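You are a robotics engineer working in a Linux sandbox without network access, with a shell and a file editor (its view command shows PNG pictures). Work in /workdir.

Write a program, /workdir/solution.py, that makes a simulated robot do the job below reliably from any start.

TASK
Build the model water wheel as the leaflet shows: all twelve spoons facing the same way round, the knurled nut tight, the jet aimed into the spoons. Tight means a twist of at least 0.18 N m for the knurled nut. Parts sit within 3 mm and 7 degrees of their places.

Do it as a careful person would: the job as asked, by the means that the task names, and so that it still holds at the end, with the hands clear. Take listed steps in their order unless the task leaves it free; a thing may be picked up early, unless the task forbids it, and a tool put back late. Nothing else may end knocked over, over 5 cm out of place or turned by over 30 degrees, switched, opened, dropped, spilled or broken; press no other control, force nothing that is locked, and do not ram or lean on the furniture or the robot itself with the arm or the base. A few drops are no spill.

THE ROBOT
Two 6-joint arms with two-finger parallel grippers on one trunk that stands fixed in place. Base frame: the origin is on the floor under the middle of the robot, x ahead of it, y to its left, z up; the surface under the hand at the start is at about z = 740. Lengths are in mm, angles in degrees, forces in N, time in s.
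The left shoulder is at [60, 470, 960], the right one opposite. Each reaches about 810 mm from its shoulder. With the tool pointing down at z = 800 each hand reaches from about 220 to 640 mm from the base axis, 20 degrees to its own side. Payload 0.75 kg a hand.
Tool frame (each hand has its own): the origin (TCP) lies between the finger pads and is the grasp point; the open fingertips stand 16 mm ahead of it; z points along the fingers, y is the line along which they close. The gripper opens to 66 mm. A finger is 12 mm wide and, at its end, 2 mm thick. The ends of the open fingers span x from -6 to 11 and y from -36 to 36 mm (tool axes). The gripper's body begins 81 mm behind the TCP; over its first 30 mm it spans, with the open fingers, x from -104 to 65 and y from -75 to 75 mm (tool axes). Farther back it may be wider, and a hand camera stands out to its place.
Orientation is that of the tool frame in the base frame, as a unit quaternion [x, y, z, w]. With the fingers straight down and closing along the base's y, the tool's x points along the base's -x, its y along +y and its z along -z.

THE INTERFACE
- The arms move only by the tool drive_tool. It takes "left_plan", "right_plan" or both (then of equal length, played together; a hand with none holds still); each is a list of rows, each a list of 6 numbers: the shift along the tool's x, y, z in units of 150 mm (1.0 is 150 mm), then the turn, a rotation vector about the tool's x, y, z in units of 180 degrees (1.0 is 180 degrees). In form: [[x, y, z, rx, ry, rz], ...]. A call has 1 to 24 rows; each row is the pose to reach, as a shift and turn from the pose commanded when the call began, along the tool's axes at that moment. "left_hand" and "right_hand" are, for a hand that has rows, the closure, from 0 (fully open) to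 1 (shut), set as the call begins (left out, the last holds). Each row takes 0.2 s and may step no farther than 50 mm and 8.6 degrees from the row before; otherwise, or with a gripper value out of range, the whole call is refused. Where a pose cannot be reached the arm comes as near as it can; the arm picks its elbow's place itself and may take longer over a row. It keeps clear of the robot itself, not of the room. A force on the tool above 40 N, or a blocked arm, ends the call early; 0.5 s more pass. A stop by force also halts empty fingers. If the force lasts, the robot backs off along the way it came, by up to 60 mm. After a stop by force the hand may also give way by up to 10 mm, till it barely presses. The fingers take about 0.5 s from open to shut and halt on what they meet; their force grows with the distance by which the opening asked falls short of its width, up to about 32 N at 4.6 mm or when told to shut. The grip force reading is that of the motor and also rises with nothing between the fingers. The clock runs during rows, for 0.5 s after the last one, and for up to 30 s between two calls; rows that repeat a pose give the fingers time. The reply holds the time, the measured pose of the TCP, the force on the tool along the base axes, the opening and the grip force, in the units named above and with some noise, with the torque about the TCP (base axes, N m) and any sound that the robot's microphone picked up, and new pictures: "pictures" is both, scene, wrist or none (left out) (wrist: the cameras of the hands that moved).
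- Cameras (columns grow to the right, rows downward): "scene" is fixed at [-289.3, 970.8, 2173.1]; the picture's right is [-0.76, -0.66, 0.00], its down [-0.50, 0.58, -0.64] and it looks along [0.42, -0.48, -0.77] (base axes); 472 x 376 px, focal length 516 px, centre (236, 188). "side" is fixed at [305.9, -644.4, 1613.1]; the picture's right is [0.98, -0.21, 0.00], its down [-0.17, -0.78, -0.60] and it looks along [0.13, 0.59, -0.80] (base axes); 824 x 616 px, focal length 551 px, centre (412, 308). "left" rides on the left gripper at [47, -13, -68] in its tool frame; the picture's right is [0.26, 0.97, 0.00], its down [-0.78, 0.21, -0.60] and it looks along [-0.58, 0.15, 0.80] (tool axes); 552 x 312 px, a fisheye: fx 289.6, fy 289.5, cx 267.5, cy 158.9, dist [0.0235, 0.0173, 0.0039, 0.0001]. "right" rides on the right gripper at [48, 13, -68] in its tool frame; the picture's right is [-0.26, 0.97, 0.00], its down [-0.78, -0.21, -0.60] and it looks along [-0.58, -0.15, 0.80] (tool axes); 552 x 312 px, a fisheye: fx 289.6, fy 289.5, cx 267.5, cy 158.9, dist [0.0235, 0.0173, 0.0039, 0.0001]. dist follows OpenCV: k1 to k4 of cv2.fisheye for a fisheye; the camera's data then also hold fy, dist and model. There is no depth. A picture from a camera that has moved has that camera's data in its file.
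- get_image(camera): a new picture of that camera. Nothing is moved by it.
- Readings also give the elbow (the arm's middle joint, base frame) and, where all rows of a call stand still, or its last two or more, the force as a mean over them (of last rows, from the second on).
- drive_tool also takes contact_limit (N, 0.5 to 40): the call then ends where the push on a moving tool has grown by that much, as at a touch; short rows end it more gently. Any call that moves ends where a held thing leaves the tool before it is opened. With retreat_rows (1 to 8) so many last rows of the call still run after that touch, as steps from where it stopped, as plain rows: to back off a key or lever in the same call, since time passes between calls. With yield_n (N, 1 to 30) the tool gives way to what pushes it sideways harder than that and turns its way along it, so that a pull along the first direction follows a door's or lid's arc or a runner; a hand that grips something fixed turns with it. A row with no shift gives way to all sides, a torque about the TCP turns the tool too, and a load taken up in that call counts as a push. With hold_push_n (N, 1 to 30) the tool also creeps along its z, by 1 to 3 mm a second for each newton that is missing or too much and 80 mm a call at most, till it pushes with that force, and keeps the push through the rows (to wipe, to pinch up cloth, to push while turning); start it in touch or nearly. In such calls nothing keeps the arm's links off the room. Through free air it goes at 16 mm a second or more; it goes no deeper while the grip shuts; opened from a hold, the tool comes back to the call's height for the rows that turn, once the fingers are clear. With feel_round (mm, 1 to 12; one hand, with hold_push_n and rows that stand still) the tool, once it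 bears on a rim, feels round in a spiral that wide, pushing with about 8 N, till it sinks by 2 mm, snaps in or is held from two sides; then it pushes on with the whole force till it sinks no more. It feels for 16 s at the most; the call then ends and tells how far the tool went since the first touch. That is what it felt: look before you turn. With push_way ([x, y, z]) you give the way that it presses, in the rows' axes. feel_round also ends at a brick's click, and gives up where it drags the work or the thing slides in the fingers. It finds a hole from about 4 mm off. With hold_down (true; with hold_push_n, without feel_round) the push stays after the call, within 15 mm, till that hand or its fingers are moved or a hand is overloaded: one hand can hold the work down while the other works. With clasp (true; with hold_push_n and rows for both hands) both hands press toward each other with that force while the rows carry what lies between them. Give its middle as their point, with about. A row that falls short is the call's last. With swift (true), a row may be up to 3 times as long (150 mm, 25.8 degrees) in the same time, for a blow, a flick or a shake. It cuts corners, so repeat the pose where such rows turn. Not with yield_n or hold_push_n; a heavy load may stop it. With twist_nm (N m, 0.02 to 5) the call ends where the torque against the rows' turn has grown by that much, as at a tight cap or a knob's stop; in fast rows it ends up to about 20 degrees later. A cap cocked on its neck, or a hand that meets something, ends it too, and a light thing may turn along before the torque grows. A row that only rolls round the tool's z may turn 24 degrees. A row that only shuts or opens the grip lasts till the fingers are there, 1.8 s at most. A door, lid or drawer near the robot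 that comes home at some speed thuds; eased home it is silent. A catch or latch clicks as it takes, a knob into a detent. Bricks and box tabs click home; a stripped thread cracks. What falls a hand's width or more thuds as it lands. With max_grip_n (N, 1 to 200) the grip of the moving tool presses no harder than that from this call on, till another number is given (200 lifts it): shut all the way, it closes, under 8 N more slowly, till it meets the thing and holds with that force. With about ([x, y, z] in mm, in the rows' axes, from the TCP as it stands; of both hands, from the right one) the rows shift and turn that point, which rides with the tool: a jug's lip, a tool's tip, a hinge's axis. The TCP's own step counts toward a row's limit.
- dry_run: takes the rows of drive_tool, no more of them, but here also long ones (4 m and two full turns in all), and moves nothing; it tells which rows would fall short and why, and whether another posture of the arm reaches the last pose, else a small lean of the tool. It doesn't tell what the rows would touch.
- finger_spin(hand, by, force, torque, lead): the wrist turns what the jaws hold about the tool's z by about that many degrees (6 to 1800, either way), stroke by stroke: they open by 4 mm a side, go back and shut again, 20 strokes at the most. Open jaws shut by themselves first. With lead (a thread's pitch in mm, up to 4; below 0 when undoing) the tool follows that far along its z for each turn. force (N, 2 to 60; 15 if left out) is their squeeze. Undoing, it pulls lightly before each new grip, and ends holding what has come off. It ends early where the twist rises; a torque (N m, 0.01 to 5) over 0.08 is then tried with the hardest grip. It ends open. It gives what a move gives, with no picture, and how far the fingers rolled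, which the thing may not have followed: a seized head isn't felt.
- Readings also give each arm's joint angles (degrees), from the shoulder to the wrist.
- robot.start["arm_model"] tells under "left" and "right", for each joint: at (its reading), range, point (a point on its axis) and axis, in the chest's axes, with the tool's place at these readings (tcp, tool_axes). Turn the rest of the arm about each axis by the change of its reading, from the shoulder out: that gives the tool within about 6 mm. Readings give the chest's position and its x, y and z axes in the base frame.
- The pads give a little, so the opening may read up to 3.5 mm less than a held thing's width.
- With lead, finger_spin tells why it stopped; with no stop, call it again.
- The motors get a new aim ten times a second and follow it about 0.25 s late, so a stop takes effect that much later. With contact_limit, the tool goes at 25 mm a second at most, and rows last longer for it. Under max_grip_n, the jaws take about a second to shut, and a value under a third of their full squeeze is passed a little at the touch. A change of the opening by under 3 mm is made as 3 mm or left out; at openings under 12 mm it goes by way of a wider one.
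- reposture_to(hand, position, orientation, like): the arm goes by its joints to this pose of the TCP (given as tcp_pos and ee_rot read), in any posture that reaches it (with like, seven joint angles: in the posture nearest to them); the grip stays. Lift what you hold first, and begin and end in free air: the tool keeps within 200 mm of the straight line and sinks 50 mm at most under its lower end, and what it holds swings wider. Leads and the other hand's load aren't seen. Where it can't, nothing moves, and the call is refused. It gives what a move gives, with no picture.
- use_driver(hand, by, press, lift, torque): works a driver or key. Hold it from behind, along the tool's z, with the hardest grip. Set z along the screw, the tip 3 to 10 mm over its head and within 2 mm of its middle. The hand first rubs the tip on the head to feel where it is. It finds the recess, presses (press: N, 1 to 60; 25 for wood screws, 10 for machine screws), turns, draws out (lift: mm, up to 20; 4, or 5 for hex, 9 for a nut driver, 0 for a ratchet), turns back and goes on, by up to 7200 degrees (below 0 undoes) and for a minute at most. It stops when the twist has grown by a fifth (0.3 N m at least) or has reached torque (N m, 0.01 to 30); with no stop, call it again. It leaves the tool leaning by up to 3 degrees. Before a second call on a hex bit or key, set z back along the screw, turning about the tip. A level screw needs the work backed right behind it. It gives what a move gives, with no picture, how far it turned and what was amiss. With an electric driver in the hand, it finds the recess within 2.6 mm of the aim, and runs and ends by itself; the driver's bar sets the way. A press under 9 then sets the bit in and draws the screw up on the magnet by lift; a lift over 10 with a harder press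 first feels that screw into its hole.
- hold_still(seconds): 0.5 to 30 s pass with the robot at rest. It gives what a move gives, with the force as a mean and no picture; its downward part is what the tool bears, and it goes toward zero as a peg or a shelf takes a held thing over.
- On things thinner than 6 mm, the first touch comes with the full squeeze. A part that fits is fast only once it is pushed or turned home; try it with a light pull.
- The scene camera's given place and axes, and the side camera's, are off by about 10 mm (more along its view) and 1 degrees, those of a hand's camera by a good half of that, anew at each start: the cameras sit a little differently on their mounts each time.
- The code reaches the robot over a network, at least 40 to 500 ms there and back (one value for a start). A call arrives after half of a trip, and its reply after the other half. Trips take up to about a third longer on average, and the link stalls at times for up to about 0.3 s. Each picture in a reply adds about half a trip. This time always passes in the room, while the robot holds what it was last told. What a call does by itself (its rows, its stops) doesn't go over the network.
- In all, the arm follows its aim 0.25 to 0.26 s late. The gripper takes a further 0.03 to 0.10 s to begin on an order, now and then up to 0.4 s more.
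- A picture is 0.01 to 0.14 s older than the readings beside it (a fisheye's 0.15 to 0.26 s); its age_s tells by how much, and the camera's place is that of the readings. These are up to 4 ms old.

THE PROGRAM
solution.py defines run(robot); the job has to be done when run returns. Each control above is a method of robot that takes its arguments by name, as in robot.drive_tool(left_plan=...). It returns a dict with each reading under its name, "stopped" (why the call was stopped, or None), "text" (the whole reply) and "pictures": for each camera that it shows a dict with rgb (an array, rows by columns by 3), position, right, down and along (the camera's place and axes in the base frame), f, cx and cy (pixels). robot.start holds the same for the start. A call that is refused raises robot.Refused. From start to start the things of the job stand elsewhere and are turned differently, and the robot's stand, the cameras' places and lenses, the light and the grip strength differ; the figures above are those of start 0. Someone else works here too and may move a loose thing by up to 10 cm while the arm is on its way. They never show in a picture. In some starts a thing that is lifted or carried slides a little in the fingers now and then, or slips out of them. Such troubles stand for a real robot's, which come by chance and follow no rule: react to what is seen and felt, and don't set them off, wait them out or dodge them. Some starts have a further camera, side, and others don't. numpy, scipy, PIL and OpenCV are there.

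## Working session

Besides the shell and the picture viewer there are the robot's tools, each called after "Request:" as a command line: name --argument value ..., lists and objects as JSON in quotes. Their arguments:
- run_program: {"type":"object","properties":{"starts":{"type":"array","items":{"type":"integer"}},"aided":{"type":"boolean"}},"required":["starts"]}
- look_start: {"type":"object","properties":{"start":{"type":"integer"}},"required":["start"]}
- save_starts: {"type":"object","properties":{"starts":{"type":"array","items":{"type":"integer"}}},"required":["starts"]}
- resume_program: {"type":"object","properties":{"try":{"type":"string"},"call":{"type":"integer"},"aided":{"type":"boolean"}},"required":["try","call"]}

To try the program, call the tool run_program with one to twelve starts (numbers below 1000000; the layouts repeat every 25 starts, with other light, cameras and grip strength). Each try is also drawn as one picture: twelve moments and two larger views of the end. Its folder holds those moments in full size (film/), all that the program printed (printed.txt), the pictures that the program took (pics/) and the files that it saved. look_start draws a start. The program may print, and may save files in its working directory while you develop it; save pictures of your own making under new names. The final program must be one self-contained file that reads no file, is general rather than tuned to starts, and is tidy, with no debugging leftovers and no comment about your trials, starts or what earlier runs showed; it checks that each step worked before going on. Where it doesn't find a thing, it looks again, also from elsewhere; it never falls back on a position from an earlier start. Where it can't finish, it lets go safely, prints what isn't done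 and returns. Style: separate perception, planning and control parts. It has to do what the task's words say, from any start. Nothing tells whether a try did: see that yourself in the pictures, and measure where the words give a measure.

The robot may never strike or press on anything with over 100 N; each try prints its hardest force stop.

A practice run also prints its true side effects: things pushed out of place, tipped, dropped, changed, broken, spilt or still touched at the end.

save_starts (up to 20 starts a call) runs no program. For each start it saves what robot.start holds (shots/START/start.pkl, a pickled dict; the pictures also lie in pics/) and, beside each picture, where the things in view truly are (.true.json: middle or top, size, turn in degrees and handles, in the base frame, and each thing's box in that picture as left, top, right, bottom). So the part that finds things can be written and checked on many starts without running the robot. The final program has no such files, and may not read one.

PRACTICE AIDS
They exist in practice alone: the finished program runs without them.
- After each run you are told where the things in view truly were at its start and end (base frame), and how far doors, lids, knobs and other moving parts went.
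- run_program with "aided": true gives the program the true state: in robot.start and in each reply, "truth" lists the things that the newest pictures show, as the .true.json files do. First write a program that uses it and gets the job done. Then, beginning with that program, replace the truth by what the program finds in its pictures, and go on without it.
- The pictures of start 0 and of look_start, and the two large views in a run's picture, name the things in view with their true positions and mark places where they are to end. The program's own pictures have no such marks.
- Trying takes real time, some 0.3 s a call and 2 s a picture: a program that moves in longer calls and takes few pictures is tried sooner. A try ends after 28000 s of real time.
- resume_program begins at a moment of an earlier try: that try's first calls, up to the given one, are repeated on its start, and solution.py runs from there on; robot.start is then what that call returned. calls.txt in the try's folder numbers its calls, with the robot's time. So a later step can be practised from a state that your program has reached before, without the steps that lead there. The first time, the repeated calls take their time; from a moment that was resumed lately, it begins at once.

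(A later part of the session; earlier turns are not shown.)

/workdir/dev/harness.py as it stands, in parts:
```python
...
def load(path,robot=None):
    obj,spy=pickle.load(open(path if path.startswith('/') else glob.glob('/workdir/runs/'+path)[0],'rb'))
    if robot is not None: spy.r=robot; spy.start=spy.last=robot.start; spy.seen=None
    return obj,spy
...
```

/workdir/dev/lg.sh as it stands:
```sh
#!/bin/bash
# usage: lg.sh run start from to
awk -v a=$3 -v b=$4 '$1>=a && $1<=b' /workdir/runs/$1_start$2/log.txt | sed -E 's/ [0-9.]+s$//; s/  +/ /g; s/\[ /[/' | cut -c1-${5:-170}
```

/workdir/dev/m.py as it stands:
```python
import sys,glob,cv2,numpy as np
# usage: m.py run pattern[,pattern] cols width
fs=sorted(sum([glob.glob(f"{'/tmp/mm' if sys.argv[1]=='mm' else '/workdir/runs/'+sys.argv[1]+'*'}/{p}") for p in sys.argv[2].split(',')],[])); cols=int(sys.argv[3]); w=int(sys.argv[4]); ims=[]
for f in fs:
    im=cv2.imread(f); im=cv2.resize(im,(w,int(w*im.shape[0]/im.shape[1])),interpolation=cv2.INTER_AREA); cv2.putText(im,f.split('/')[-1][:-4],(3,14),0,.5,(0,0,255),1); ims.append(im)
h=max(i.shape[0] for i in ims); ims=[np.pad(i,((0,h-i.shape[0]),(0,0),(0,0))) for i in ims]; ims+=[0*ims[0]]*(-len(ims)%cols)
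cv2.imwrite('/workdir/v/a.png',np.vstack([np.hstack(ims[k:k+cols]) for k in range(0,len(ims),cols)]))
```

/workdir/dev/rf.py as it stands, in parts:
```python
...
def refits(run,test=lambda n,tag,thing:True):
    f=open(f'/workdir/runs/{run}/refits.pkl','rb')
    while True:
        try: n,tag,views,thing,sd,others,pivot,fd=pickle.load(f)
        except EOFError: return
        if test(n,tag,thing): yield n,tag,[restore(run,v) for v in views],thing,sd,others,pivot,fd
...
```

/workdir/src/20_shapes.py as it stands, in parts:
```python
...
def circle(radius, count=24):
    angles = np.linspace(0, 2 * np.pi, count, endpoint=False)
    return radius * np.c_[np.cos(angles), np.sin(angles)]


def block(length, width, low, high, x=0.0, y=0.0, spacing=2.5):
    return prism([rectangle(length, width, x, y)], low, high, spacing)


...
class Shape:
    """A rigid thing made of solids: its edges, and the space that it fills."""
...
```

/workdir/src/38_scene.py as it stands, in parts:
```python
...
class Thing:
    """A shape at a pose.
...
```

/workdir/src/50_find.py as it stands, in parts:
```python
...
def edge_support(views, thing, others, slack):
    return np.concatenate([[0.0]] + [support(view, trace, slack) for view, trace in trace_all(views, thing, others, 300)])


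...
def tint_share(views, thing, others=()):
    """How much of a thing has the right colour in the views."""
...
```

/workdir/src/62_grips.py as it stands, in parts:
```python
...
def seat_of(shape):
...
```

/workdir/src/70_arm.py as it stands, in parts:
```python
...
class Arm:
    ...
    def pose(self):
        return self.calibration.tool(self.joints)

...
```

```bash
cd /workdir; for s in 0 1 3 5 7 8 11 16 20 22; do echo "== $s"; grep -E -A4 "turn_wheel" runs/023_start$s/log.txt | grep -E "turn_wheel|base hub" | sed -E 's/ [0-9.]+s$//; s/  +/ /g; s/\[ /[/' ; done; python3 dev/m.py 023_start7 'o0409*,o0421*' 2 800
```

```text
== 0
291 turn_wheel -120
297 base hub l 2 m 0.93 [-0.3 0.4 -0.4 -0. -0.3 -0.1]
315 base hub r 2 m 0.94 [0.1 -0.9 0.5 0.4 -0.4 0.3]
351 turn_wheel -120
354 base hub r 2 m 0.89 [0. 0.2 0.2 0.1 0.3 0.8]
369 base hub r 2 m 0.90 [0.1 -0.1 0.6 -0. -0.2 -5.3]
443 turn_wheel -60
446 base hub r 2 m 0.92 [0.5 0.7 -0.5 0.1 0.2 0.7]
459 base hub r 2 m 0.88 [-1.2 -0.4 1.2 0. -0. 7.5]
496 turn_wheel -180
502 base hub l 2 m 0.89 [-0.5 0.8 -0.8 0.7 0.1 -0.1]
512 turn_wheel -150
515 base hub l 2 m 0.92 [-0.4 1.1 0.3 0.3 0.2 0.9]
527 turn_wheel -120
530 base hub l 2 m 0.89 [-0.1 -0.6 0.9 0.2 -0. 13.9]
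539 turn_wheel -120
542 base hub l 2 m 0.90 [0.1 -0.4 0.1 0.1 0.4 0.9]
555 base hub l 2 m 0.82 [0.3 1. -0.6 0.1 0.2 16.3]
== 1
148 turn_wheel -60
154 base hub r 2 m 0.95 [-1. -0.6 -1.7 -0.2 -0.4 -0.7]
169 base hub l 2 m 1.04 [0.1 0.7 0.8 -0.1 -0.2 5.9]
188 turn_wheel -30
194 base hub r 2 m 1.02 [-0. 0.1 -1. -0.3 -0.4 -0.2]
210 base hub l 2 m 0.99 [1.1 0.2 1.5 0.1 -0.1 8.9]
356 turn_wheel -120
359 base hub r 2 m 0.96 [-0.4 1.3 -2.4 0.4 -0.4 0.6]
368 turn_wheel -30
374 base hub l 2 m 0.95 [0.1 0.2 0.7 0.2 -0. 0.3]
389 base hub l 2 m 0.94 [-0.1 -0.1 0.2 0.2 0.2 9.5]
473 turn_wheel -90
479 base hub r 2 m 0.89 [-0.1 0.7 -2. 0.4 0.1 0.5]
495 base hub l 2 m 0.88 [0.1 0.3 1.4 0. -0.1 5.1]
595 turn_wheel -60
597 base hub r 2 m 0.87 [1.6 2.3 8.6 -0.1 -0.1 0.2]
609 base hub r 2 m 0.82 [-2.1 -1.3 -6. 0.3 -0.9 8.6]
639 turn_wheel -120
644 base hub l 2 m 0.94 [-0.4 -0.7 -2.7 -0. 0.1 0.7]
655 turn_wheel -30
659 base hub l 2 m 0.87 [0.3 0.3 -0.1 0.3 0.5 6.4]
673 base hub l 2 m 0.90 [0.4 -0.5 -0.4 0.1 0.2 18.9]
== 3
216 turn_wheel -150
221 base hub r 2 m 1.00 [0.1 1.3 -1.3 -0.1 0.4 -0.5]
238 base hub l 2 m 0.97 [-0.4 -1.4 1.3 -0.1 0.3 0.7]
454 turn_wheel -150
457 base hub r 2 m 0.87 [0.3 -0.4 0.3 0.5 -0.3 -0.2]
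475 base hub l 2 m 0.81 [-0.2 -0.6 0.5 -0.3 -0.5 33.1]
482 turn_wheel -30
487 base hub r 2 m 0.90 [1.2 1.1 -0.9 -0.2 -0.3 -0.8]
504 base hub l 2 m 0.83 [-0.8 -1.7 0.9 -0.1 -0.6 11.3]
== 5
162 turn_wheel -30
166 base hub r 2 m 1.05 [-0.8 1.7 -1.4 -0.2 -0.1 0.4]
183 base hub l 2 m 0.97 [0.1 -0.4 0.4 -0.1 -0.1 6. ]
379 turn_wheel -60
382 base hub r 2 m 0.96 [-0.2 0.2 -0.3 -0. -0.1 0.9]
393 base hub r 2 m 0.91 [-1.2 0.1 0.2 0.1 -0.3 -5.5]
535 turn_wheel -60
538 base hub r 2 m 0.93 [-1.1 0.2 -2. 0.3 -0. 0.5]
551 base hub r 2 m 0.86 [-0.4 -0.7 -1.3 0.1 -0.1 15. ]
595 turn_wheel -150
598 base hub r 2 m 0.94 [0.7 1. -1.1 0.2 -0.1 -0.2]
608 turn_wheel -90
614 base hub l 2 m 0.87 [-0.9 -1.6 0.7 -0.1 0.1 -2. ]
628 base hub l 2 m 0.86 [0.8 -0.1 1. 0.1 0.2 -3.1]
== 7
136 turn_wheel -30
141 base hub r 2 m 0.96 [1.5 1.4 -0.9 -0.5 -0.1 -1.5]
158 base hub l 2 m 0.93 [-0.7 -0.6 0.6 -0.6 -0. 0.3]
199 turn_wheel -90
204 base hub r 2 m 0.99 [-0.2 1.3 0.7 -0.3 -0.1 -0.1]
217 base hub l 2 m 0.97 [0.3 0.1 0.3 -0.2 -0.1 0.8]
274 turn_wheel -120
277 base hub r 2 m 0.96 [0.8 0.8 -0.8 -0.1 -0.1 -0.1]
294 base hub l 2 m 0.84 [-0.8 -1.3 0.4 0. -0.2 -4.5]
406 turn_wheel -150
409 base hub r 2 m 0.85 [0.7 0.2 -0.9 -0.1 0.1 -0.9]
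421 base hub r 2 m 0.87 [0.2 -0.4 0.4 -0.2 0.2 1. ]
594 turn_wheel -30
596 base hub r 2 m 0.90 [0.5 -0. -0.7 -0.1 0.1 -4.8]
613 base hub l 2 m 0.88 [-0.2 -0.8 1.3 -0.2 -0. -45.2]
== 8
167 turn_wheel -30
172 base hub r 2 m 1.03 [-0.8 -0.2 -1.1 0. 0. -0.1]
189 base hub l 2 m 1.03 [1.5 0. 0.3 -0. 0.2 -2.4]
250 turn_wheel -120
255 base hub r 2 m 0.97 [-1.2 0.7 -0.3 -0.3 0.4 0.9]
273 base hub l 2 m 0.90 [0.9 -0.1 -0.2 -0.3 0.2 -5.3]
422 turn_wheel -30
425 base hub r 2 m 0.95 [-0. 0.5 0. -0.3 0.2 0.2]
440 base hub l 2 m 0.89 [0.8 0.3 -0.6 -0.3 0.1 -10.1]
== 11
182 turn_wheel -120
185 base hub l 2 m 0.96 [-0.9 0.6 -0.5 -0.3 -0.4 -0. ]
200 base hub l 2 m 0.97 [0.4 0.6 0. -0.4 -0.2 0.3]
459 turn_wheel -60
465 base hub l 2 m 0.95 [-0.4 1. -1.3 0.1 -0. 0.5]
480 base hub r 2 m 0.91 [0.6 0.2 1.4 0.7 -0.1 1.7]
515 turn_wheel -90
521 base hub l 2 m 0.94 [-0.4 0.5 -2.1 0. 0.4 0.3]
536 base hub l 2 m 0.88 [0.9 0.1 0.6 0.5 0.2 15. ]
546 turn_wheel -30
551 base hub r 2 m 0.90 [0.1 0.3 1. -0.1 -0.1 0.2]
567 base hub l 2 m 0.80 [-1. -1.1 -2.3 0.4 -0.1 -45.3]
612 turn_wheel 60
617 base hub r 2 m 0.89 [0.9 -0. 1.5 0. 0.2 -0.1]
631 base hub r 2 m 0.86 [-0.7 0.6 1.2 0.1 0.2 44.6]
704 turn_wheel -30
710 base hub l 2 m 0.94 [0.9 0.2 -0.4 0.2 0.6 -0.4]
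725 base hub r 2 m 0.87 [-0. -0.7 0.7 -0.3 -0.2 1. ]
731 turn_wheel -30
737 base hub l 2 m 0.92 [-0.3 0.4 -1.7 0.4 0.6 -0.3]
752 base hub l 2 m 0.86 [0.3 0.2 0.8 0.4 -0. 15.2]
== 16
156 turn_wheel -30
161 base hub r 2 m 0.99 [1.5 1.9 0.8 -0.2 0.2 0.8]
178 base hub l 2 m 0.94 [-2.2 -0.8 -1.7 -0.3 -0.2 14. ]
402 turn_wheel 120
404 base hub r 2 m 0.85 [0.5 -0.2 -0.4 0. -0.2 -0. ]
421 base hub l 2 m 0.86 [-2.6 -2.3 1.1 -0. -0.2 -15.7]
541 turn_wheel -180
546 base hub r 2 m 0.84 [0.3 -0.1 0.6 -0. 0.2 0.2]
560 base hub r 2 m 0.83 [-0.1 0.8 -0.2 0.2 -0.5 5.2]
595 turn_wheel -90
598 base hub r 2 m 0.92 [0.1 0.5 -0.8 0.2 0.1 -0.1]
612 base hub l 2 m 0.81 [-1.3 -2.4 -0.6 -0.1 0.3 -5.5]
== 20
201 turn_wheel -150
204 base hub r 2 m 1.01 [0.4 0.9 0.3 -0.2 0.3 0.2]
220 base hub l 2 m 1.01 [-0.9 0.1 0.8 -0.2 0.2 -4.4]
301 turn_wheel -30
303 base hub l 2 m 0.94 [0.4 0.5 -0.7 0.5 0.3 0.5]
318 base hub l 2 m 0.91 [-0.7 1. 0.8 -0.2 -0.4 19.8]
487 turn_wheel -60
490 base hub r 2 m 0.91 [-0.1 0.9 0.3 -0.3 -0.1 1. ]
504 base hub r 2 m 0.91 [0.5 -0.1 -1.7 -0.3 -0.3 1.1]
== 22
165 turn_wheel -60
170 base hub r 2 m 1.05 [0.5 0.1 1.1 -0.3 -0.1 0.9]
184 base hub l 2 m 0.99 [-0.9 1.6 -1. -0.4 -0.1 0.9]
430 turn_wheel -90
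434 base hub r 2 m 0.97 [-0.5 -0.3 -1.3 0.1 -0. -0.5]
447 base hub r 2 m 0.98 [0.2 0.7 0.5 -0. -0.3 -0.2]
```

View /workdir/v/a.png

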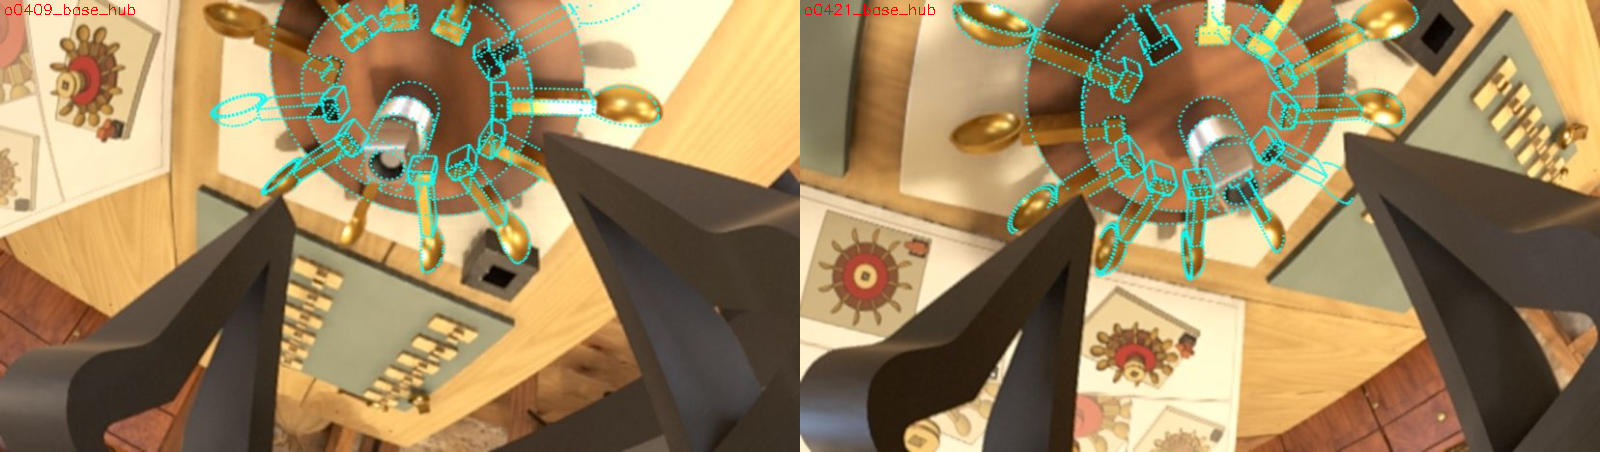

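```bash
cd /workdir; sed -n 1,175p src/50_find.py
```

```text
# ----------------------------------------------------------------------------------------------------------------
# Perception: finding things
# ----------------------------------------------------------------------------------------------------------------

GOOD_MERIT, FAIR_MERIT = 0.8, 0.66
HOME_SD = np.array([1.5, 1, 1, 1.5, 1.5, 1.5])


def ramp(values, low, high):
    return np.clip((values - low) / (high - low), 0, 1)


def glare(colours):
    return 0.6 * ramp(colours[..., 0], 0.35, 0.55)


def brass(colours):
    return np.maximum(ramp(colours[..., 2], 0.02, 0.16) * ramp(colours[..., 1], 0.55, 0.35), glare(colours))


def copper(colours):
    return np.maximum(ramp(colours[..., 1], 0.15, 0.4) * ramp(colours[..., 2], -0.3, -0.15), 0.7 * glare(colours))


def red_paint(colours):
    return ramp(colours[..., 1], 0.35, 0.7) * ramp(colours[..., 2], 0.0, -0.15)


def dark_wood(colours):
    return ramp(colours[..., 1], 0.0, 0.15) * ramp(colours[..., 1], 0.7, 0.5) * ramp(colours[..., 2], 0.05, -0.05)


def pale_wood(colours):
    return (ramp(colours[..., 1], -0.02, -0.12) * ramp(colours[..., 1], -0.45, -0.35) * ramp(colours[..., 0], -0.45, -0.15)
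            * ramp(colours[..., 2], -0.3, -0.22) * ramp(colours[..., 2], 0.08, 0.0))


def turned(poses, step, span=360):
    return [rz(yaw) @ pose for pose in poses for yaw in range(0, span, step)]


def leaning(angle):
    return [rz(yaw) @ rx(angle) @ rz(-yaw) for yaw in range(0, 360, 45)]


# How a shape is told: its colour, the heights of its middle, the ways it may lie, and the turns that look alike.
Looks = namedtuple('Looks', 'tint heights rests twins')
RING_RESTS = [rx(0), *leaning(25), *turned([rx(90)], 20, 180)]
LOOKS = {
    HUB: Looks(dark_wood, (19, 31), turned([rx(0)], 5, 30), turned([rx(0)], 30, 90)),
    COVER: Looks(red_paint, (6, 16), [rx(0), *leaning(15)], [rx(0), turn_about(8 * UP, rx(180))]),
    WASHER: Looks(copper, (8, 13, 18, 25), RING_RESTS, [rx(0)]),
    NOZZLE: Looks(copper, (18, 29, 40, 51), turned([rx(90), rx(-90), *[ry(a) for a in range(0, 360, 30)]], 20),
                  [turn_about(15 * UP, turn) for turn in (rx(90), rx(-90), *turned([rx(0), rx(180)], 90))]),
    PULLEY: Looks(pale_wood, (18, 23, 28, 35), RING_RESTS, turned([rx(0)], 22, 80)),
    SPOON: Looks(brass, (7, 13, 19, 25, 31), turned([rx(-90), rx(0), rx(180)], 10), [rx(a) for a in (0, 90, 180, 270)]),
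    NUT: Looks(brass, (12, 17, 22, 29), RING_RESTS, [rx(0)])}


class Chart:
    """Views laid on a level plane and averaged: their colours, a tint, and their edges as doubled angles."""

    def __init__(self, views, z, bounds, cell, tint=None):
        (x0, y0), (x1, y1) = bounds
        self.points = np.moveaxis(np.mgrid[x0:x1:cell, y0:y1:cell, z:z + 1][..., 0], 0, -1).astype(np.float32)
        self.cell = cell
        sums = np.zeros(self.points.shape[:2] + (7,), np.float32)
        for view in views:
            reach = 1.5 * (view.place[2] - z)
            first, last = (np.maximum((view.place[:2] + r - bounds[0]) / cell, 0).astype(int) for r in (-reach, reach))
            window = slice(first[0], last[0]), slice(first[1], last[1])
            points = self.points[window]
            if min(points.shape[:2]) < 5:
                continue
            pixels = view.pixels(points)
            weight = cv2.erode(sample(view.free, pixels, cv2.INTER_NEAREST), np.ones((5, 5)))
            if weight.any():
                weight = weight * np.square(np.square(unit(points - view.place)[..., 2]))
                colours = view.colours(sample(cv2.GaussianBlur(view.rgb, (0, 0), 0.45 * cell), pixels))
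                gx, gy = (cv2.Sobel(colours, -1, 1 - a, a, scale=1 / 8) for a in (1, 0))
                edges = np.dstack([dot(gx, gx) - dot(gy, gy), 2 * dot(gx, gy)])
                edges /= np.hypot(edges[..., :1], edges[..., 1:]) + 0.05 ** 2
                sums[window] += np.dstack([colours, edges, tint(colours) if tint else 0 * weight, np.ones_like(weight)]) * weight[..., None]
        self.seen = sums[..., 6] > 0.1
        self.colours = sums[..., :3] / (sums[..., 6:] + 1e-6)
        self.layers = cv2.split(sums[..., 3:6] / (sums[..., 6:] + 0.1))


def stencil(shape, pose, cell, half):
    """What a shape looks like from above, to go with the layers of a chart."""
    ids, across = shape.edges(apply(inverse(pose), 2000 * UP))
    outline, (ax, ay, _) = apply(pose, shape.points[ids]), (across @ pose[:3, :3].T).T
    kernels = []
    for points, values in ((outline, ax * ax - ay * ay), (outline, 2 * ax * ay), (apply(pose, shape.skin), 0.6)):
        kernel = np.zeros((2 * half + 1,) * 2, np.float32)
        np.add.at(kernel, tuple(np.round(points[:, :2] / cell).astype(int).T + half), values)
        kernels.append(cv2.GaussianBlur(kernel, (3, 3), 0.6) / len(points))
    return kernels


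def proposals(charts, shape, rests, count, apart):
    """The best places for a shape in any of these orientations; no two are both near and turned alike."""
    found, cell, (rows, cols) = [], charts[0].cell, charts[0].seen.shape
    half = int(shape.radius / cell) + 2
    size = [fft.next_fast_len(max(length, half + 1) + half, True) for length in (rows, cols)]
    spectra = fft.rfft2([chart.layers for chart in charts], size)
    for rest in rests:
        centred = rest @ shift(-shape.centre)
        product = spectra * fft.rfft2(stencil(shape, centred, cell, half), size).conj()
        scores = np.roll(fft.irfft2(product.sum(1), size), half, (1, 2))[:, :rows, :cols]
        best = scores.max(0)
        peaks = np.argwhere(best == cv2.dilate(best, np.ones((int(2 * apart / cell) + 1,) * 2)))
        for x, y in peaks[np.argsort(-best[tuple(peaks.T)])[:count]]:
            found.append((best[x, y], Thing(shape, shift(charts[scores[:, x, y].argmax()].points[x, y]) @ centred)))
    kept = []
    for score, thing in sorted(found, key=lambda item: -item[0]):
        if not any(np.linalg.norm((thing.centre - other.centre)[:2]) < apart and alike(thing, other) for _, other in kept):
            kept.append((score, thing))
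            if len(kept) == count:
                break
    return kept


def alike(a, b):
    """Whether two things of one shape are turned much the same way."""
    return all(angle_between(a.pose[:3, axis], b.pose[:3, axis]) < 35 for axis in ((0, 2) if a.shape is NOZZLE else (0,)))


def best_views(views, point, count):
    """Those views that show a point best."""
    around = point + 20 * np.array([[1, 0, 0], [-1, 0, 0], [0, 1, 0], [0, -1, 0], [0, 0, 0]])
    merits = [view.shows(view.pixels(around)).mean() ** 2 * (view.place - point)[2] / np.square(view.place - point).sum()
              for view in views]
    return [views[k] for k in np.argsort(merits)[::-1][:count] if merits[k] > 0]


def edge_support(views, thing, others, slack):
    return np.concatenate([[0.0]] + [support(view, trace, slack) for view, trace in trace_all(views, thing, others, 300)])


def edge_share(views, thing, others=(), slack=1.0):
    """How much of a thing's edges the views bear out."""
    values = edge_support(views, thing, others, slack)
    return values.sum() / (len(values) + 10)


def tint_share(views, thing, others=()):
    """How much of a thing has the right colour in the views."""
    points, values = apply(thing.pose, thing.shape.outline), [[0.0]]
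    for view in views:
        pixels = view.pixels(points + 0.1 * (thing.centre - points))
        seen = view.shows(pixels) & unhidden(view, thing, points, [*others, *thing.pieces()])
        values.append(LOOKS[thing.shape].tint(view.colours(sample(view.rgb, pixels)[None]))[0, seen])
    return np.concatenate(values).mean()


def merit(views, thing, others=(), slack=1.0):
    tint = tint_share(views, thing, others) if thing.shape in LOOKS else 0.7
    return edge_share(views, thing, others, slack) + 0.4 * tint


def overlap(thing, others):
    """How much of a thing lies in the space that other parts take."""
    parts = [other for other in others if other.shape in LOOKS]
    return (distances_to(parts, apply(thing.pose, thing.shape.inner)) < 1.0).mean()


def unrest(thing, others):
    """What speaks against a loose thing's pose: it hangs in the air, is sunk in, or is a spoon on its bowl's rim."""
    points = apply(thing.pose, thing.shape.skin)
    gap = min(points[:, 2].min() - TABLE, distances_to(others, points).min())
    return 0.025 * np.clip(max(gap - 3, -gap - 1.5), 0, 8) + 0.04 * (thing.shape is SPOON and thing.pose[2, 1] > 0.8)


def find_landmark(views, shape, bounds):
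```

```bash
cd /workdir; cat > dev/t30.py <<'E'
from rf import *
PADDLE=Shape('paddle',[block(24,STEM_WIDTH,-6.9,6.9,31.4,spacing=2),SPOON.solids[-1]],SPOON.cell)
LOOKS[PADDLE]=LOOKS[SPOON]
R=[]
for s in map(int,sys.argv[1:]):
    for n,tag,views,thing,sd,others,pivot,f in refits(f'023_start{s}',lambda n,tag,t:tag=='base' and t.shape is HUB):
        riders=[r.at(f.pose@r.pose) for r in f.riders]
        allth=riders+[o for o in others]
        if any(r.shape is COVER for r in riders): continue
        poses=f.pose@seat_of(SPOON).poses; pad=[Thing(PADDLE,p) for p in poses]; hub=Thing(HUB,f.pose)
        bel=[any(t.shape is SPOON and np.linalg.norm(t.place-p[:3,3])<8 for t in allth) for p in poses]
        row=[]
        for p in pad:
            e=edge_support(views,p,[hub]+pad,1.5); 
            row.append((len(e)-1,e.sum()/len(e),tint_share(views,p,[hub]+pad)))
        R.append((s,n,len(views),bool(f.riders),bel,np.array(row)))
pickle.dump(R,open(f'v/census{sys.argv[1]}.pkl','wb'))
E
export OMP_NUM_THREADS=1 OPENBLAS_NUM_THREADS=1; cd dev; (cd ..; python3 dev/t30.py 0 1 3 5 7 &  python3 dev/t30.py 8 11 16 20 22; wait); cd ..; python3 - <<'E'
import pickle,numpy as np
R=pickle.load(open('v/census0.pkl','rb'))+pickle.load(open('v/census8.pkl','rb'))
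import cv2
im=np.full((620,1240,3),255,np.uint8)
for s,n,k,l,bel,row in R:
    for b,(c,e,t) in zip(bel,row):
        if c>40:
            cv2.circle(im,(int(10+e*590)+(620 if k==1 else 0),int(610-t*600)),1,(0,0,255) if b else (255,0,0),-1)
for x in np.arange(0,1.01,.1):
    for o in (0,620): cv2.line(im,(int(10+x*590)+o,610),(int(10+x*590)+o,619),(0,0,0),1)
    cv2.line(im,(0,int(610-x*600)),(8,int(610-x*600)),(0,0,0),1)
cv2.imwrite('v/a.png',im); print(len(R))
E
```

```text
429
```

View /workdir/v/a.png

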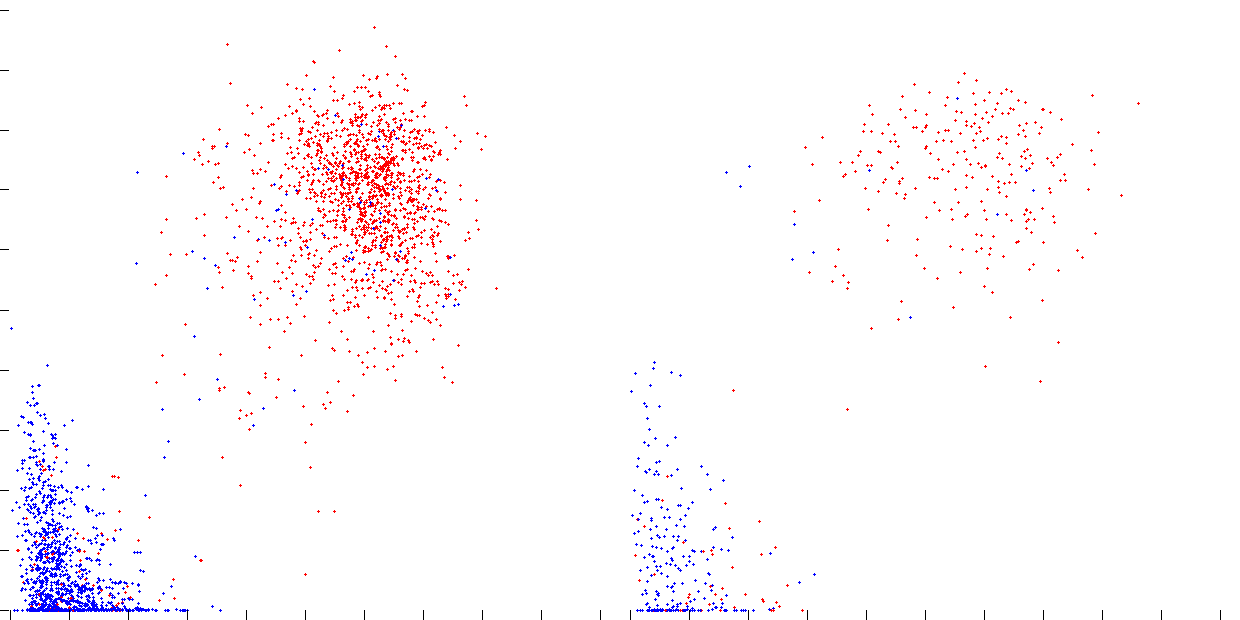

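```bash
cd /workdir; python3 - <<'E'
import pickle,numpy as np
R=pickle.load(open('v/census0.pkl','rb'))+pickle.load(open('v/census8.pkl','rb'))
last=None
for s,n,k,l,bel,row in R:
    sg=np.clip((row[:,1]+0.7*row[:,2]-0.46)/0.15,-1,1)*np.clip((row[:,0]-20)/60,0,1)
    b=np.array(bel)*2-1
    sc=np.array([(np.roll(b,j)*sg).sum() for j in range(12)]); j=np.argmax(sc+0.01*(np.arange(12)==0))
    bad=(np.roll(b,j)*sg<-0.5).sum()
    key=(s,j,bad)
    if (j or bad) and key!=last: print(s,n,k,'laden' if l else '     ','shift',(j+6)%12-6,f'margin {sc[j]-sc[0]:.1f}','bad',bad,''.join('#' if x else '.' for x in bel),''.join('#' if x>.5 else '.' if x<-.5 else '?' for x in sg))
    last=key
E
```

```text
0 542 2 laden shift 0 margin 0.0 bad 1 ##.##.###### ##.#??##.###
1 597 2 laden shift -5 margin 1.5 bad 0 ########.### ###?########
1 609 2 laden shift -6 margin 2.0 bad 0 ########.### #??#########
1 644 2 laden shift 2 margin 0.5 bad 1 ########.### ############
1 659 2 laden shift 4 margin 0.5 bad 1 ########.### ############
1 673 2 laden shift 5 margin 1.3 bad 0 ########.### #?##########
3 627 2       shift 4 margin 0.0 bad 0 #######.#### ?????##?###?
7 294 2 laden shift 1 margin 8.0 bad 0 ..####.##... ...####.##..
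7 326 1       shift 0 margin 0.0 bad 1 ..####.##..# ..???????#?#
7 360 1       shift 1 margin 2.0 bad 1 ..####.##.## ?..??????###
7 396 1       shift -4 margin 2.0 bad 0 #.####.##.## #?.#??????##
7 409 2 laden shift -4 margin 4.9 bad 2 ######.##.## ##.?###.####
7 421 2 laden shift 1 margin 2.0 bad 2 ######.##.## ##.###?.####
7 460 1       shift -2 margin 4.0 bad 3 ######.##.## ???...?..???
7 535 1       shift 1 margin 2.3 bad 3 ######.##.## ??????...?..
7 545 1       shift -2 margin 3.2 bad 0 ######.##.## ??????#.#?##
7 596 2 laden shift 5 margin 3.7 bad 2 ######.##.## ##??###.####
7 613 2 laden shift -5 margin 1.0 bad 1 ######.##.## #?##.####.##
7 652 1       shift 0 margin 0.0 bad 1 ######.##.## ????.#??#.??
7 680 2 laden shift 0 margin 0.0 bad 2 ######.##.## ####.####.##
8 130 2       shift 0 margin 0.0 bad 1 ............ #....??.....
8 189 2 laden shift 0 margin 0.0 bad 1 .#.........# .#....??....
8 273 2 laden shift 1 margin 4.0 bad 0 ####.......# #####....?..
8 296 1       shift -3 margin 3.0 bad 0 ####.......# ??..?...????
8 345 1       shift -2 margin 0.2 bad 0 ####.......# ????.?...???
8 346 2       shift 1 margin 2.0 bad 0 ####.......# ???##?...???
8 359 2 laden shift 0 margin 0.0 bad 2 ####.#.....# ######....?.
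8 370 1       shift 2 margin 2.1 bad 0 ####.......# ???#?#..????
8 415 1       shift 1 margin 2.0 bad 0 ####.......# ???##?..????
8 425 2 laden shift 0 margin 0.0 bad 2 ####.#.....# ######......
8 440 2 laden shift 1 margin 2.4 bad 2 ####.#.....# .######...??
8 461 1       shift 3 margin 2.0 bad 0 ####.#.....# ??##?##.????
8 557 2       shift 0 margin 0.0 bad 1 ####.#.....# ???###?..???
8 566 1       shift 3 margin 2.0 bad 0 ####.#.....# ???###?.????
8 625 1       shift -4 margin 3.1 bad 1 ####.#.....# ??..?...????
8 683 1       shift 3 margin 1.7 bad 0 ####.#.....# ???###?.????
8 684 2       shift 3 margin 0.5 bad 1 ####.#.....# ???###?..???
8 708 2 laden shift 1 margin 4.0 bad 1 ####.#.....# ?######.....
11 234 2       shift 1 margin 0.1 bad 0 ...#####.... ??????##?...
11 567 2 laden shift 2 margin 4.0 bad 0 ##.######### ####.####?##
11 737 2 laden shift 0 margin 0.0 bad 2 ##.######### ##.##.?##.##
16 210 2       shift 1 margin 0.6 bad 0 .###........ ??##?...????
16 421 2 laden shift 0 margin 0.0 bad 1 .#####..#... .####??##...
16 560 2 laden shift 0 margin 0.0 bad 1 ######..#... ######.##...
16 612 2 laden shift 1 margin 4.0 bad 1 #######.#... .#??######..
16 664 1       shift -1 margin 2.9 bad 1 #######.#... ?????..?...?
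16 726 1       shift 1 margin 1.7 bad 1 #######.#... .???????..?.
16 727 2       shift 0 margin 0.0 bad 2 #######.#... .??????...?.
16 736 1       shift 1 margin 1.4 bad 1 #######.#... .???????..?.
16 737 2       shift 0 margin 0.0 bad 2 #######.#... .??????...?.
16 792 1       shift -1 margin 3.9 bad 0 #######.#... ??????.?...?
16 805 1       shift 1 margin 2.8 bad 0 #######.#... .???????.?..
16 806 2       shift 1 margin 2.0 bad 1 #######.#... .??????..?..
16 858 2 laden shift 1 margin 5.0 bad 0 #######.#... .#######?#..
16 868 3 laden shift 1 margin 3.9 bad 1 #######.#... .#########..
20 572 2       shift 3 margin 0.1 bad 0 ##.######### ##?##??????#
```

```bash
cd /workdir; rm -f /tmp/mm/*; mkdir -p /tmp/mm; for p in 8/o0130_base 8/o0189_base 7/o0460_base 0/o0542_base 16/o0421_base 11/o0737_base; do s=${p%/*}; cp runs/023_start${p}_hub.jpg /tmp/mm/s${s}_${p#*/}.jpg; done; python3 dev/m.py mm '*' 2 800; dev/lg.sh 023 8 125 190 | grep -E "STEP|base|turn|sits|lower|TROU|put|find"
```

```text
126 sits hub r 1 m 1.08 [0.2 0.2 0.4 0.4 0. -1.1]
126 STEP 4 fit spoon 1
130 base hub l 2 m 1.07 [1.6 0.2 -0. -0.1 0. 0.1]
142 base hub l 3 m 1.06 [-0. -0.1 0.1 -0. 0. 0.1]
143 base hub l 4 m 1.07 [-0. 0. -0.1 -0.1 0.1 -0. ]
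147 lower -0.2,0.6,16.1 0.4,-0.5,8.9 0.4,0.2,4.3 -0.3,0.8,0.2
149 sits spoon l 1 m 0.99 [-1. 0.1 -1. 0.2 2.6 -0.7]
149 sits spoon l 1 m 0.84 [-1. 0.4 -0. 0.5 -0.8 1.2]
149 STEP 5 fit spoon 2
160 base hub l 1 m 0.91 [-0.4 -0.6 1.6 -0. -0.1 -0.2]
161 base hub l 2 m 0.92 [-0.4 0.6 -0.6 0. 0.1 0.3]
165 lower -0.1,-0.6,13.8 0.0,0.6,8.3 0.3,0.5,2.2 -0.2,-0.4,1.1
167 sits spoon l 1 m 0.99 [1. -0.7 -0.9 1.2 1.8 -0.6]
167 sits spoon l 1 m 0.85 [0.9 -0.3 0.8 1.7 -1.2 -0. ]
167 STEP 6 fit spoon 3
167 turn_wheel -30
172 base hub r 2 m 1.03 [-0.8 -0.2 -1.1 0. 0. -0.1]
189 base hub l 2 m 1.03 [1.5 0. 0.3 -0. 0.2 -2.4]
```

View /workdir/v/a.png

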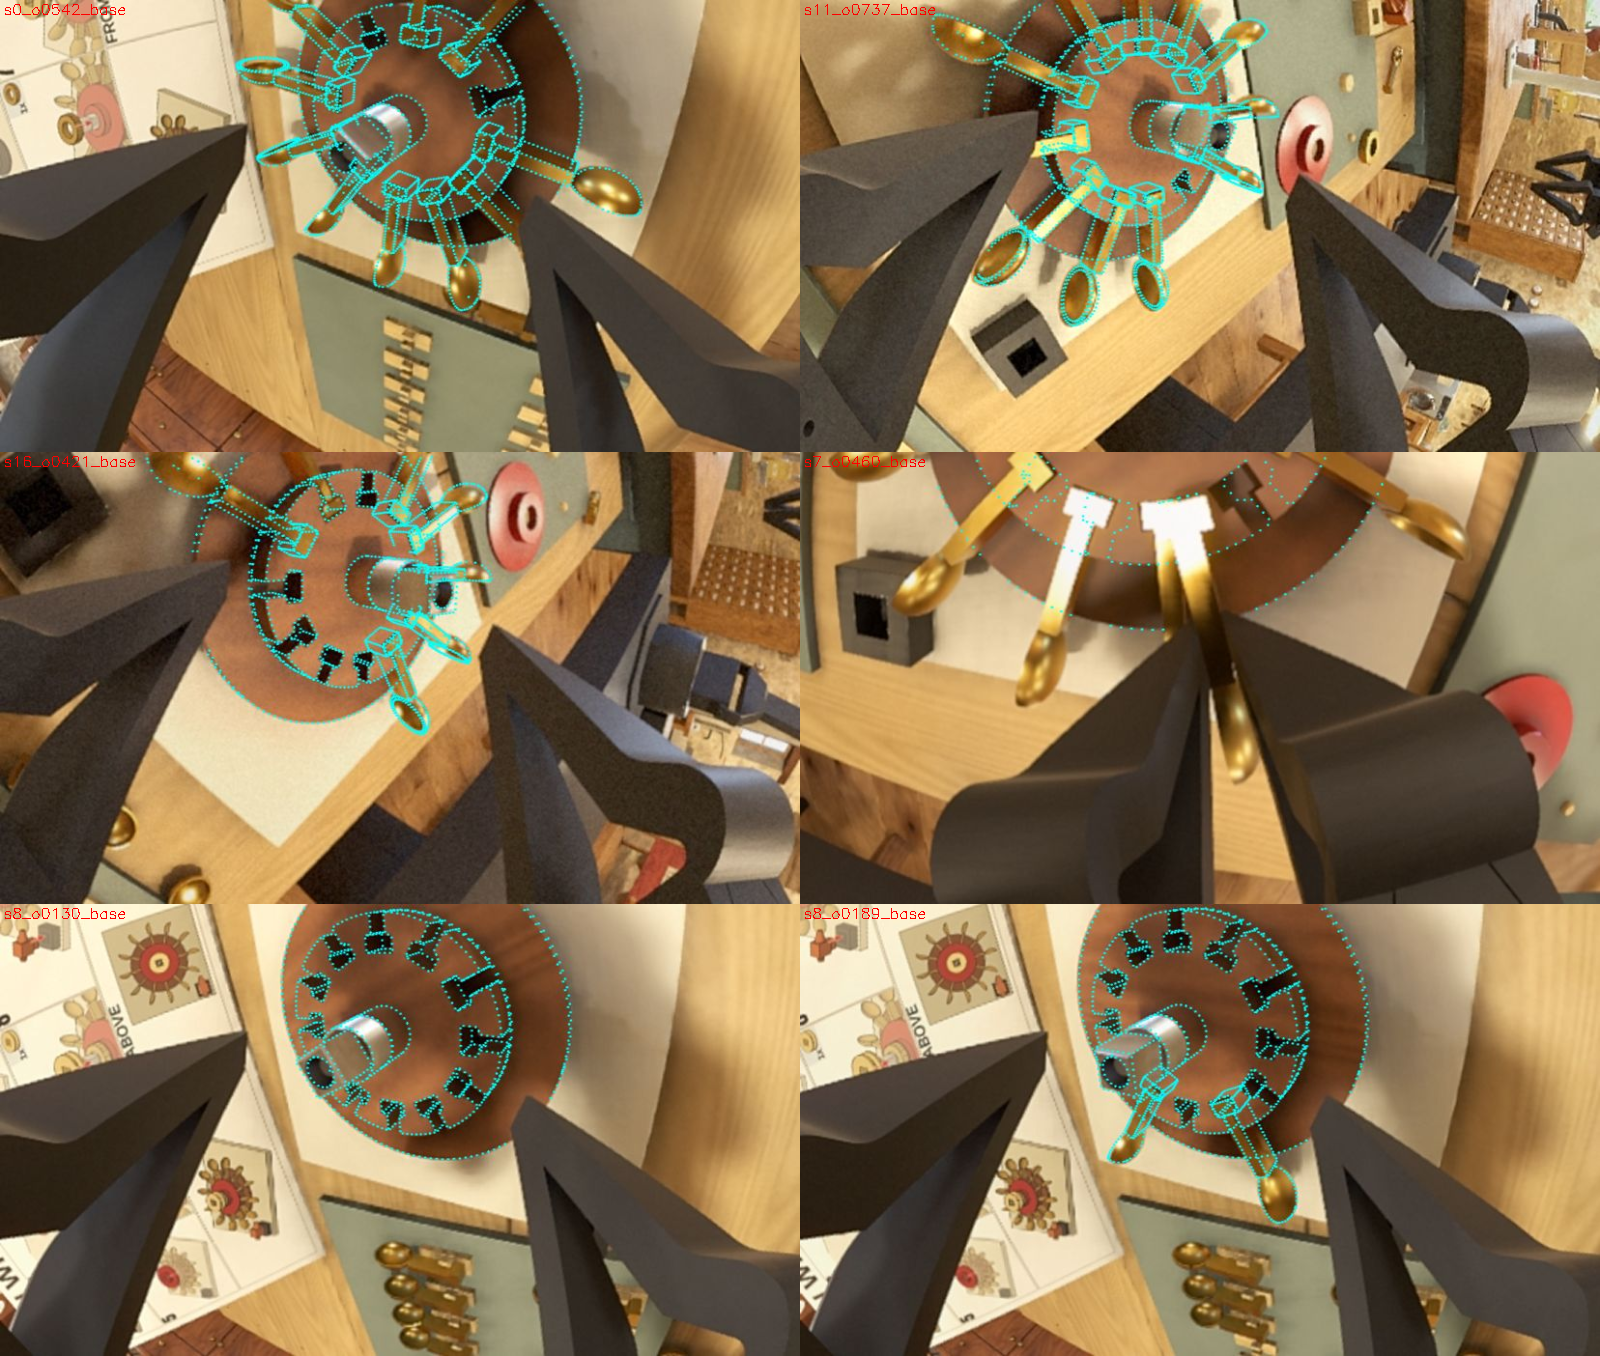

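```bash
cd /workdir; dev/lg.sh 023 1 575 680 | cut -c1-110 | awk 'NR<=8 || !/sits/ || NR%2==0' | head -70
```

```text
576 reach [-0.2 0.1 -0.1 -0. -0.1 0. ]
577 shut r gap 5.10 of 6.10
582 held spoon r 1 m 1.06 [-0.1 0.2 -0.2 -0.3 0.9 0.1]
582 way from_hand 1.3 R:F-x31l-29cr
583 held spoon r 1 m 1.06 [-0.2 -0. -0.6 -0.5 2.3 0.1]
583 base hub r 1 m 0.97 [-1.6 0.2 -0.5 -0. 0. 0. ]
584 held spoon r 1 m 1.07 [-0.2 -0. -0.7 -0.7 2.6 0.1]
584 base hub r 2 m 0.98 [0.1 -0.3 -0. -0. 0. 0.3]
588 lower -0.3,-0.3,15.3 0.2,-0.4,8.5 0.1,0.3,3.1 -0.6,-0.3,0.1
590 sits spoon r 1 m 1.08 [0.8 0.4 -0.1 -0.9 1.5 0.2]
590 STEP 16 check the spoons
595 base hub r 4 m 0.89 [1.1 0. -0.7 -0.2 0.6 0.4]
595 sits spoon r 4 m 1.01 [0.2 0.2 -0.2 0.2 3.9 -0.2]
595 sits spoon r 4 m 0.93 [0.7 0.3 -0.1 0.7 2.7 -0.9]
595 sits spoon r 4 m 0.97 [-0.1 0.2 -0.4 3.5 0.8 -0.7]
595 sits spoon r 4 m 0.99 [-0.4 0.8 -0.1 -0.3 4.1 -0.3]
595 sits spoon r 4 m 0.96 [-0.6 0. -2. 1.2 0.9 -1.1]
595 sits spoon r 4 m 0.99 [-0.4 0.5 -3.5 1.6 -2.2 -1.4]
595 sits spoon r 4 m 0.97 [-0.3 -0.6 0.7 -1.5 2.6 0.4]
595 sits spoon r 4 m 0.97 [-0.3 -0.4 -0.6 1.2 2.1 -0.7]
595 sits spoon r 4 m 1.02 [0.4 -0.7 0.8 -1.3 2.6 0.1]
595 sits spoon r 4 m 0.97 [1. -0.5 0.1 -1.6 3. 0. ]
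595 sits spoon r 4 m 1.03 [0.4 0.4 -1.3 -0.9 2.7 -0.7]
595 sits spoon r 4 m 1.00 [0.4 0.6 -0.6 -0.4 2.2 -0.7]
595 TROUBLE a spoon is not in its slot
595 way from_table NONE
595 way from_table 14.0 R:F-x31l-15cr~-30/0.0
595 chose spoon [581. -61.6 795.2]
595 turn_wheel -60
597 base hub r 2 m 0.87 [1.6 2.3 8.6 -0.1 -0.1 0.2]
601 reach [0.1 0.2 0.1 -0. 0.1 0.1]
602 shut r gap 22.90 of 23.60
609 base hub r 2 m 0.82 [-2.1 -1.3 -6. 0.3 -0.9 8.6]
611 loose spoon r 2 m 0.60 [2.2 7.6 0.4 21.9 -0.1 -3. ]
611 TROUBLE the spoon is not where it was
614 find spoon 0.75 [588.8 7.8 773.4]
614 way from_table NONE
614 way from_table NONE
622 loose spoon l 3 m 0.14 [0.6 -1.9 -0.4 0.5 2. -1.1]
622 TROUBLE the spoon is not where it was
625 find spoon 0.76 [520.5 -112.5 773.2]
625 way from_table 3.1 R:F-x31l-30cr
625 chose spoon [520.5 -112.5 773.2]
629 loose spoon r 2 m 0.50 [7.5 4.7 0.9 -2.8 3.1 6.7]
629 TROUBLE the spoon is not where it was
633 find spoon 0.72 [570.7 -78.4 777.8]
633 way from_table NONE
633 way from_table NONE
636 loose spoon r 3 m 0.58 [-3. -0.5 0. -7.2 0.9 3.8]
636 TROUBLE the spoon is not where it was
639 find spoon 0.91 [465.1 55. 771. ]
639 way from_table NONE
639 way from_table 19.0 L:F-x27l-30cb > R:E-x10l15cb > L:F-x31l-30cr
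639 chose spoon [465.1 55. 771. ]
639 turn_wheel -120
644 base hub l 2 m 0.94 [-0.4 -0.7 -2.7 -0. 0.1 0.7]
651 reach [1.5 0.8 1. -0.1 0.2 0. ]
652 shut l gap 22.90 of 23.60
655 turn_wheel -30
659 base hub l 2 m 0.87 [0.3 0.3 -0.1 0.3 0.5 6.4]
665 reach [0.2 -0.2 -0.4 0.1 0.2 0.1]
666 shut l gap 23.30 of 23.60
673 base hub l 2 m 0.90 [0.4 -0.5 -0.4 0.1 0.2 18.9]
675 loose spoon l 2 m 0.13 [0. 0.3 -0.1 1.3 0.2 0.8]
675 TROUBLE the spoon is not where it was
678 find spoon 
678 find spoon 0.87 [446.8 -24.9 793.7]
678 way from_table 2.4 R:F-x31l-15cr
678 chose spoon [446.8 -24.9 793.7]
```

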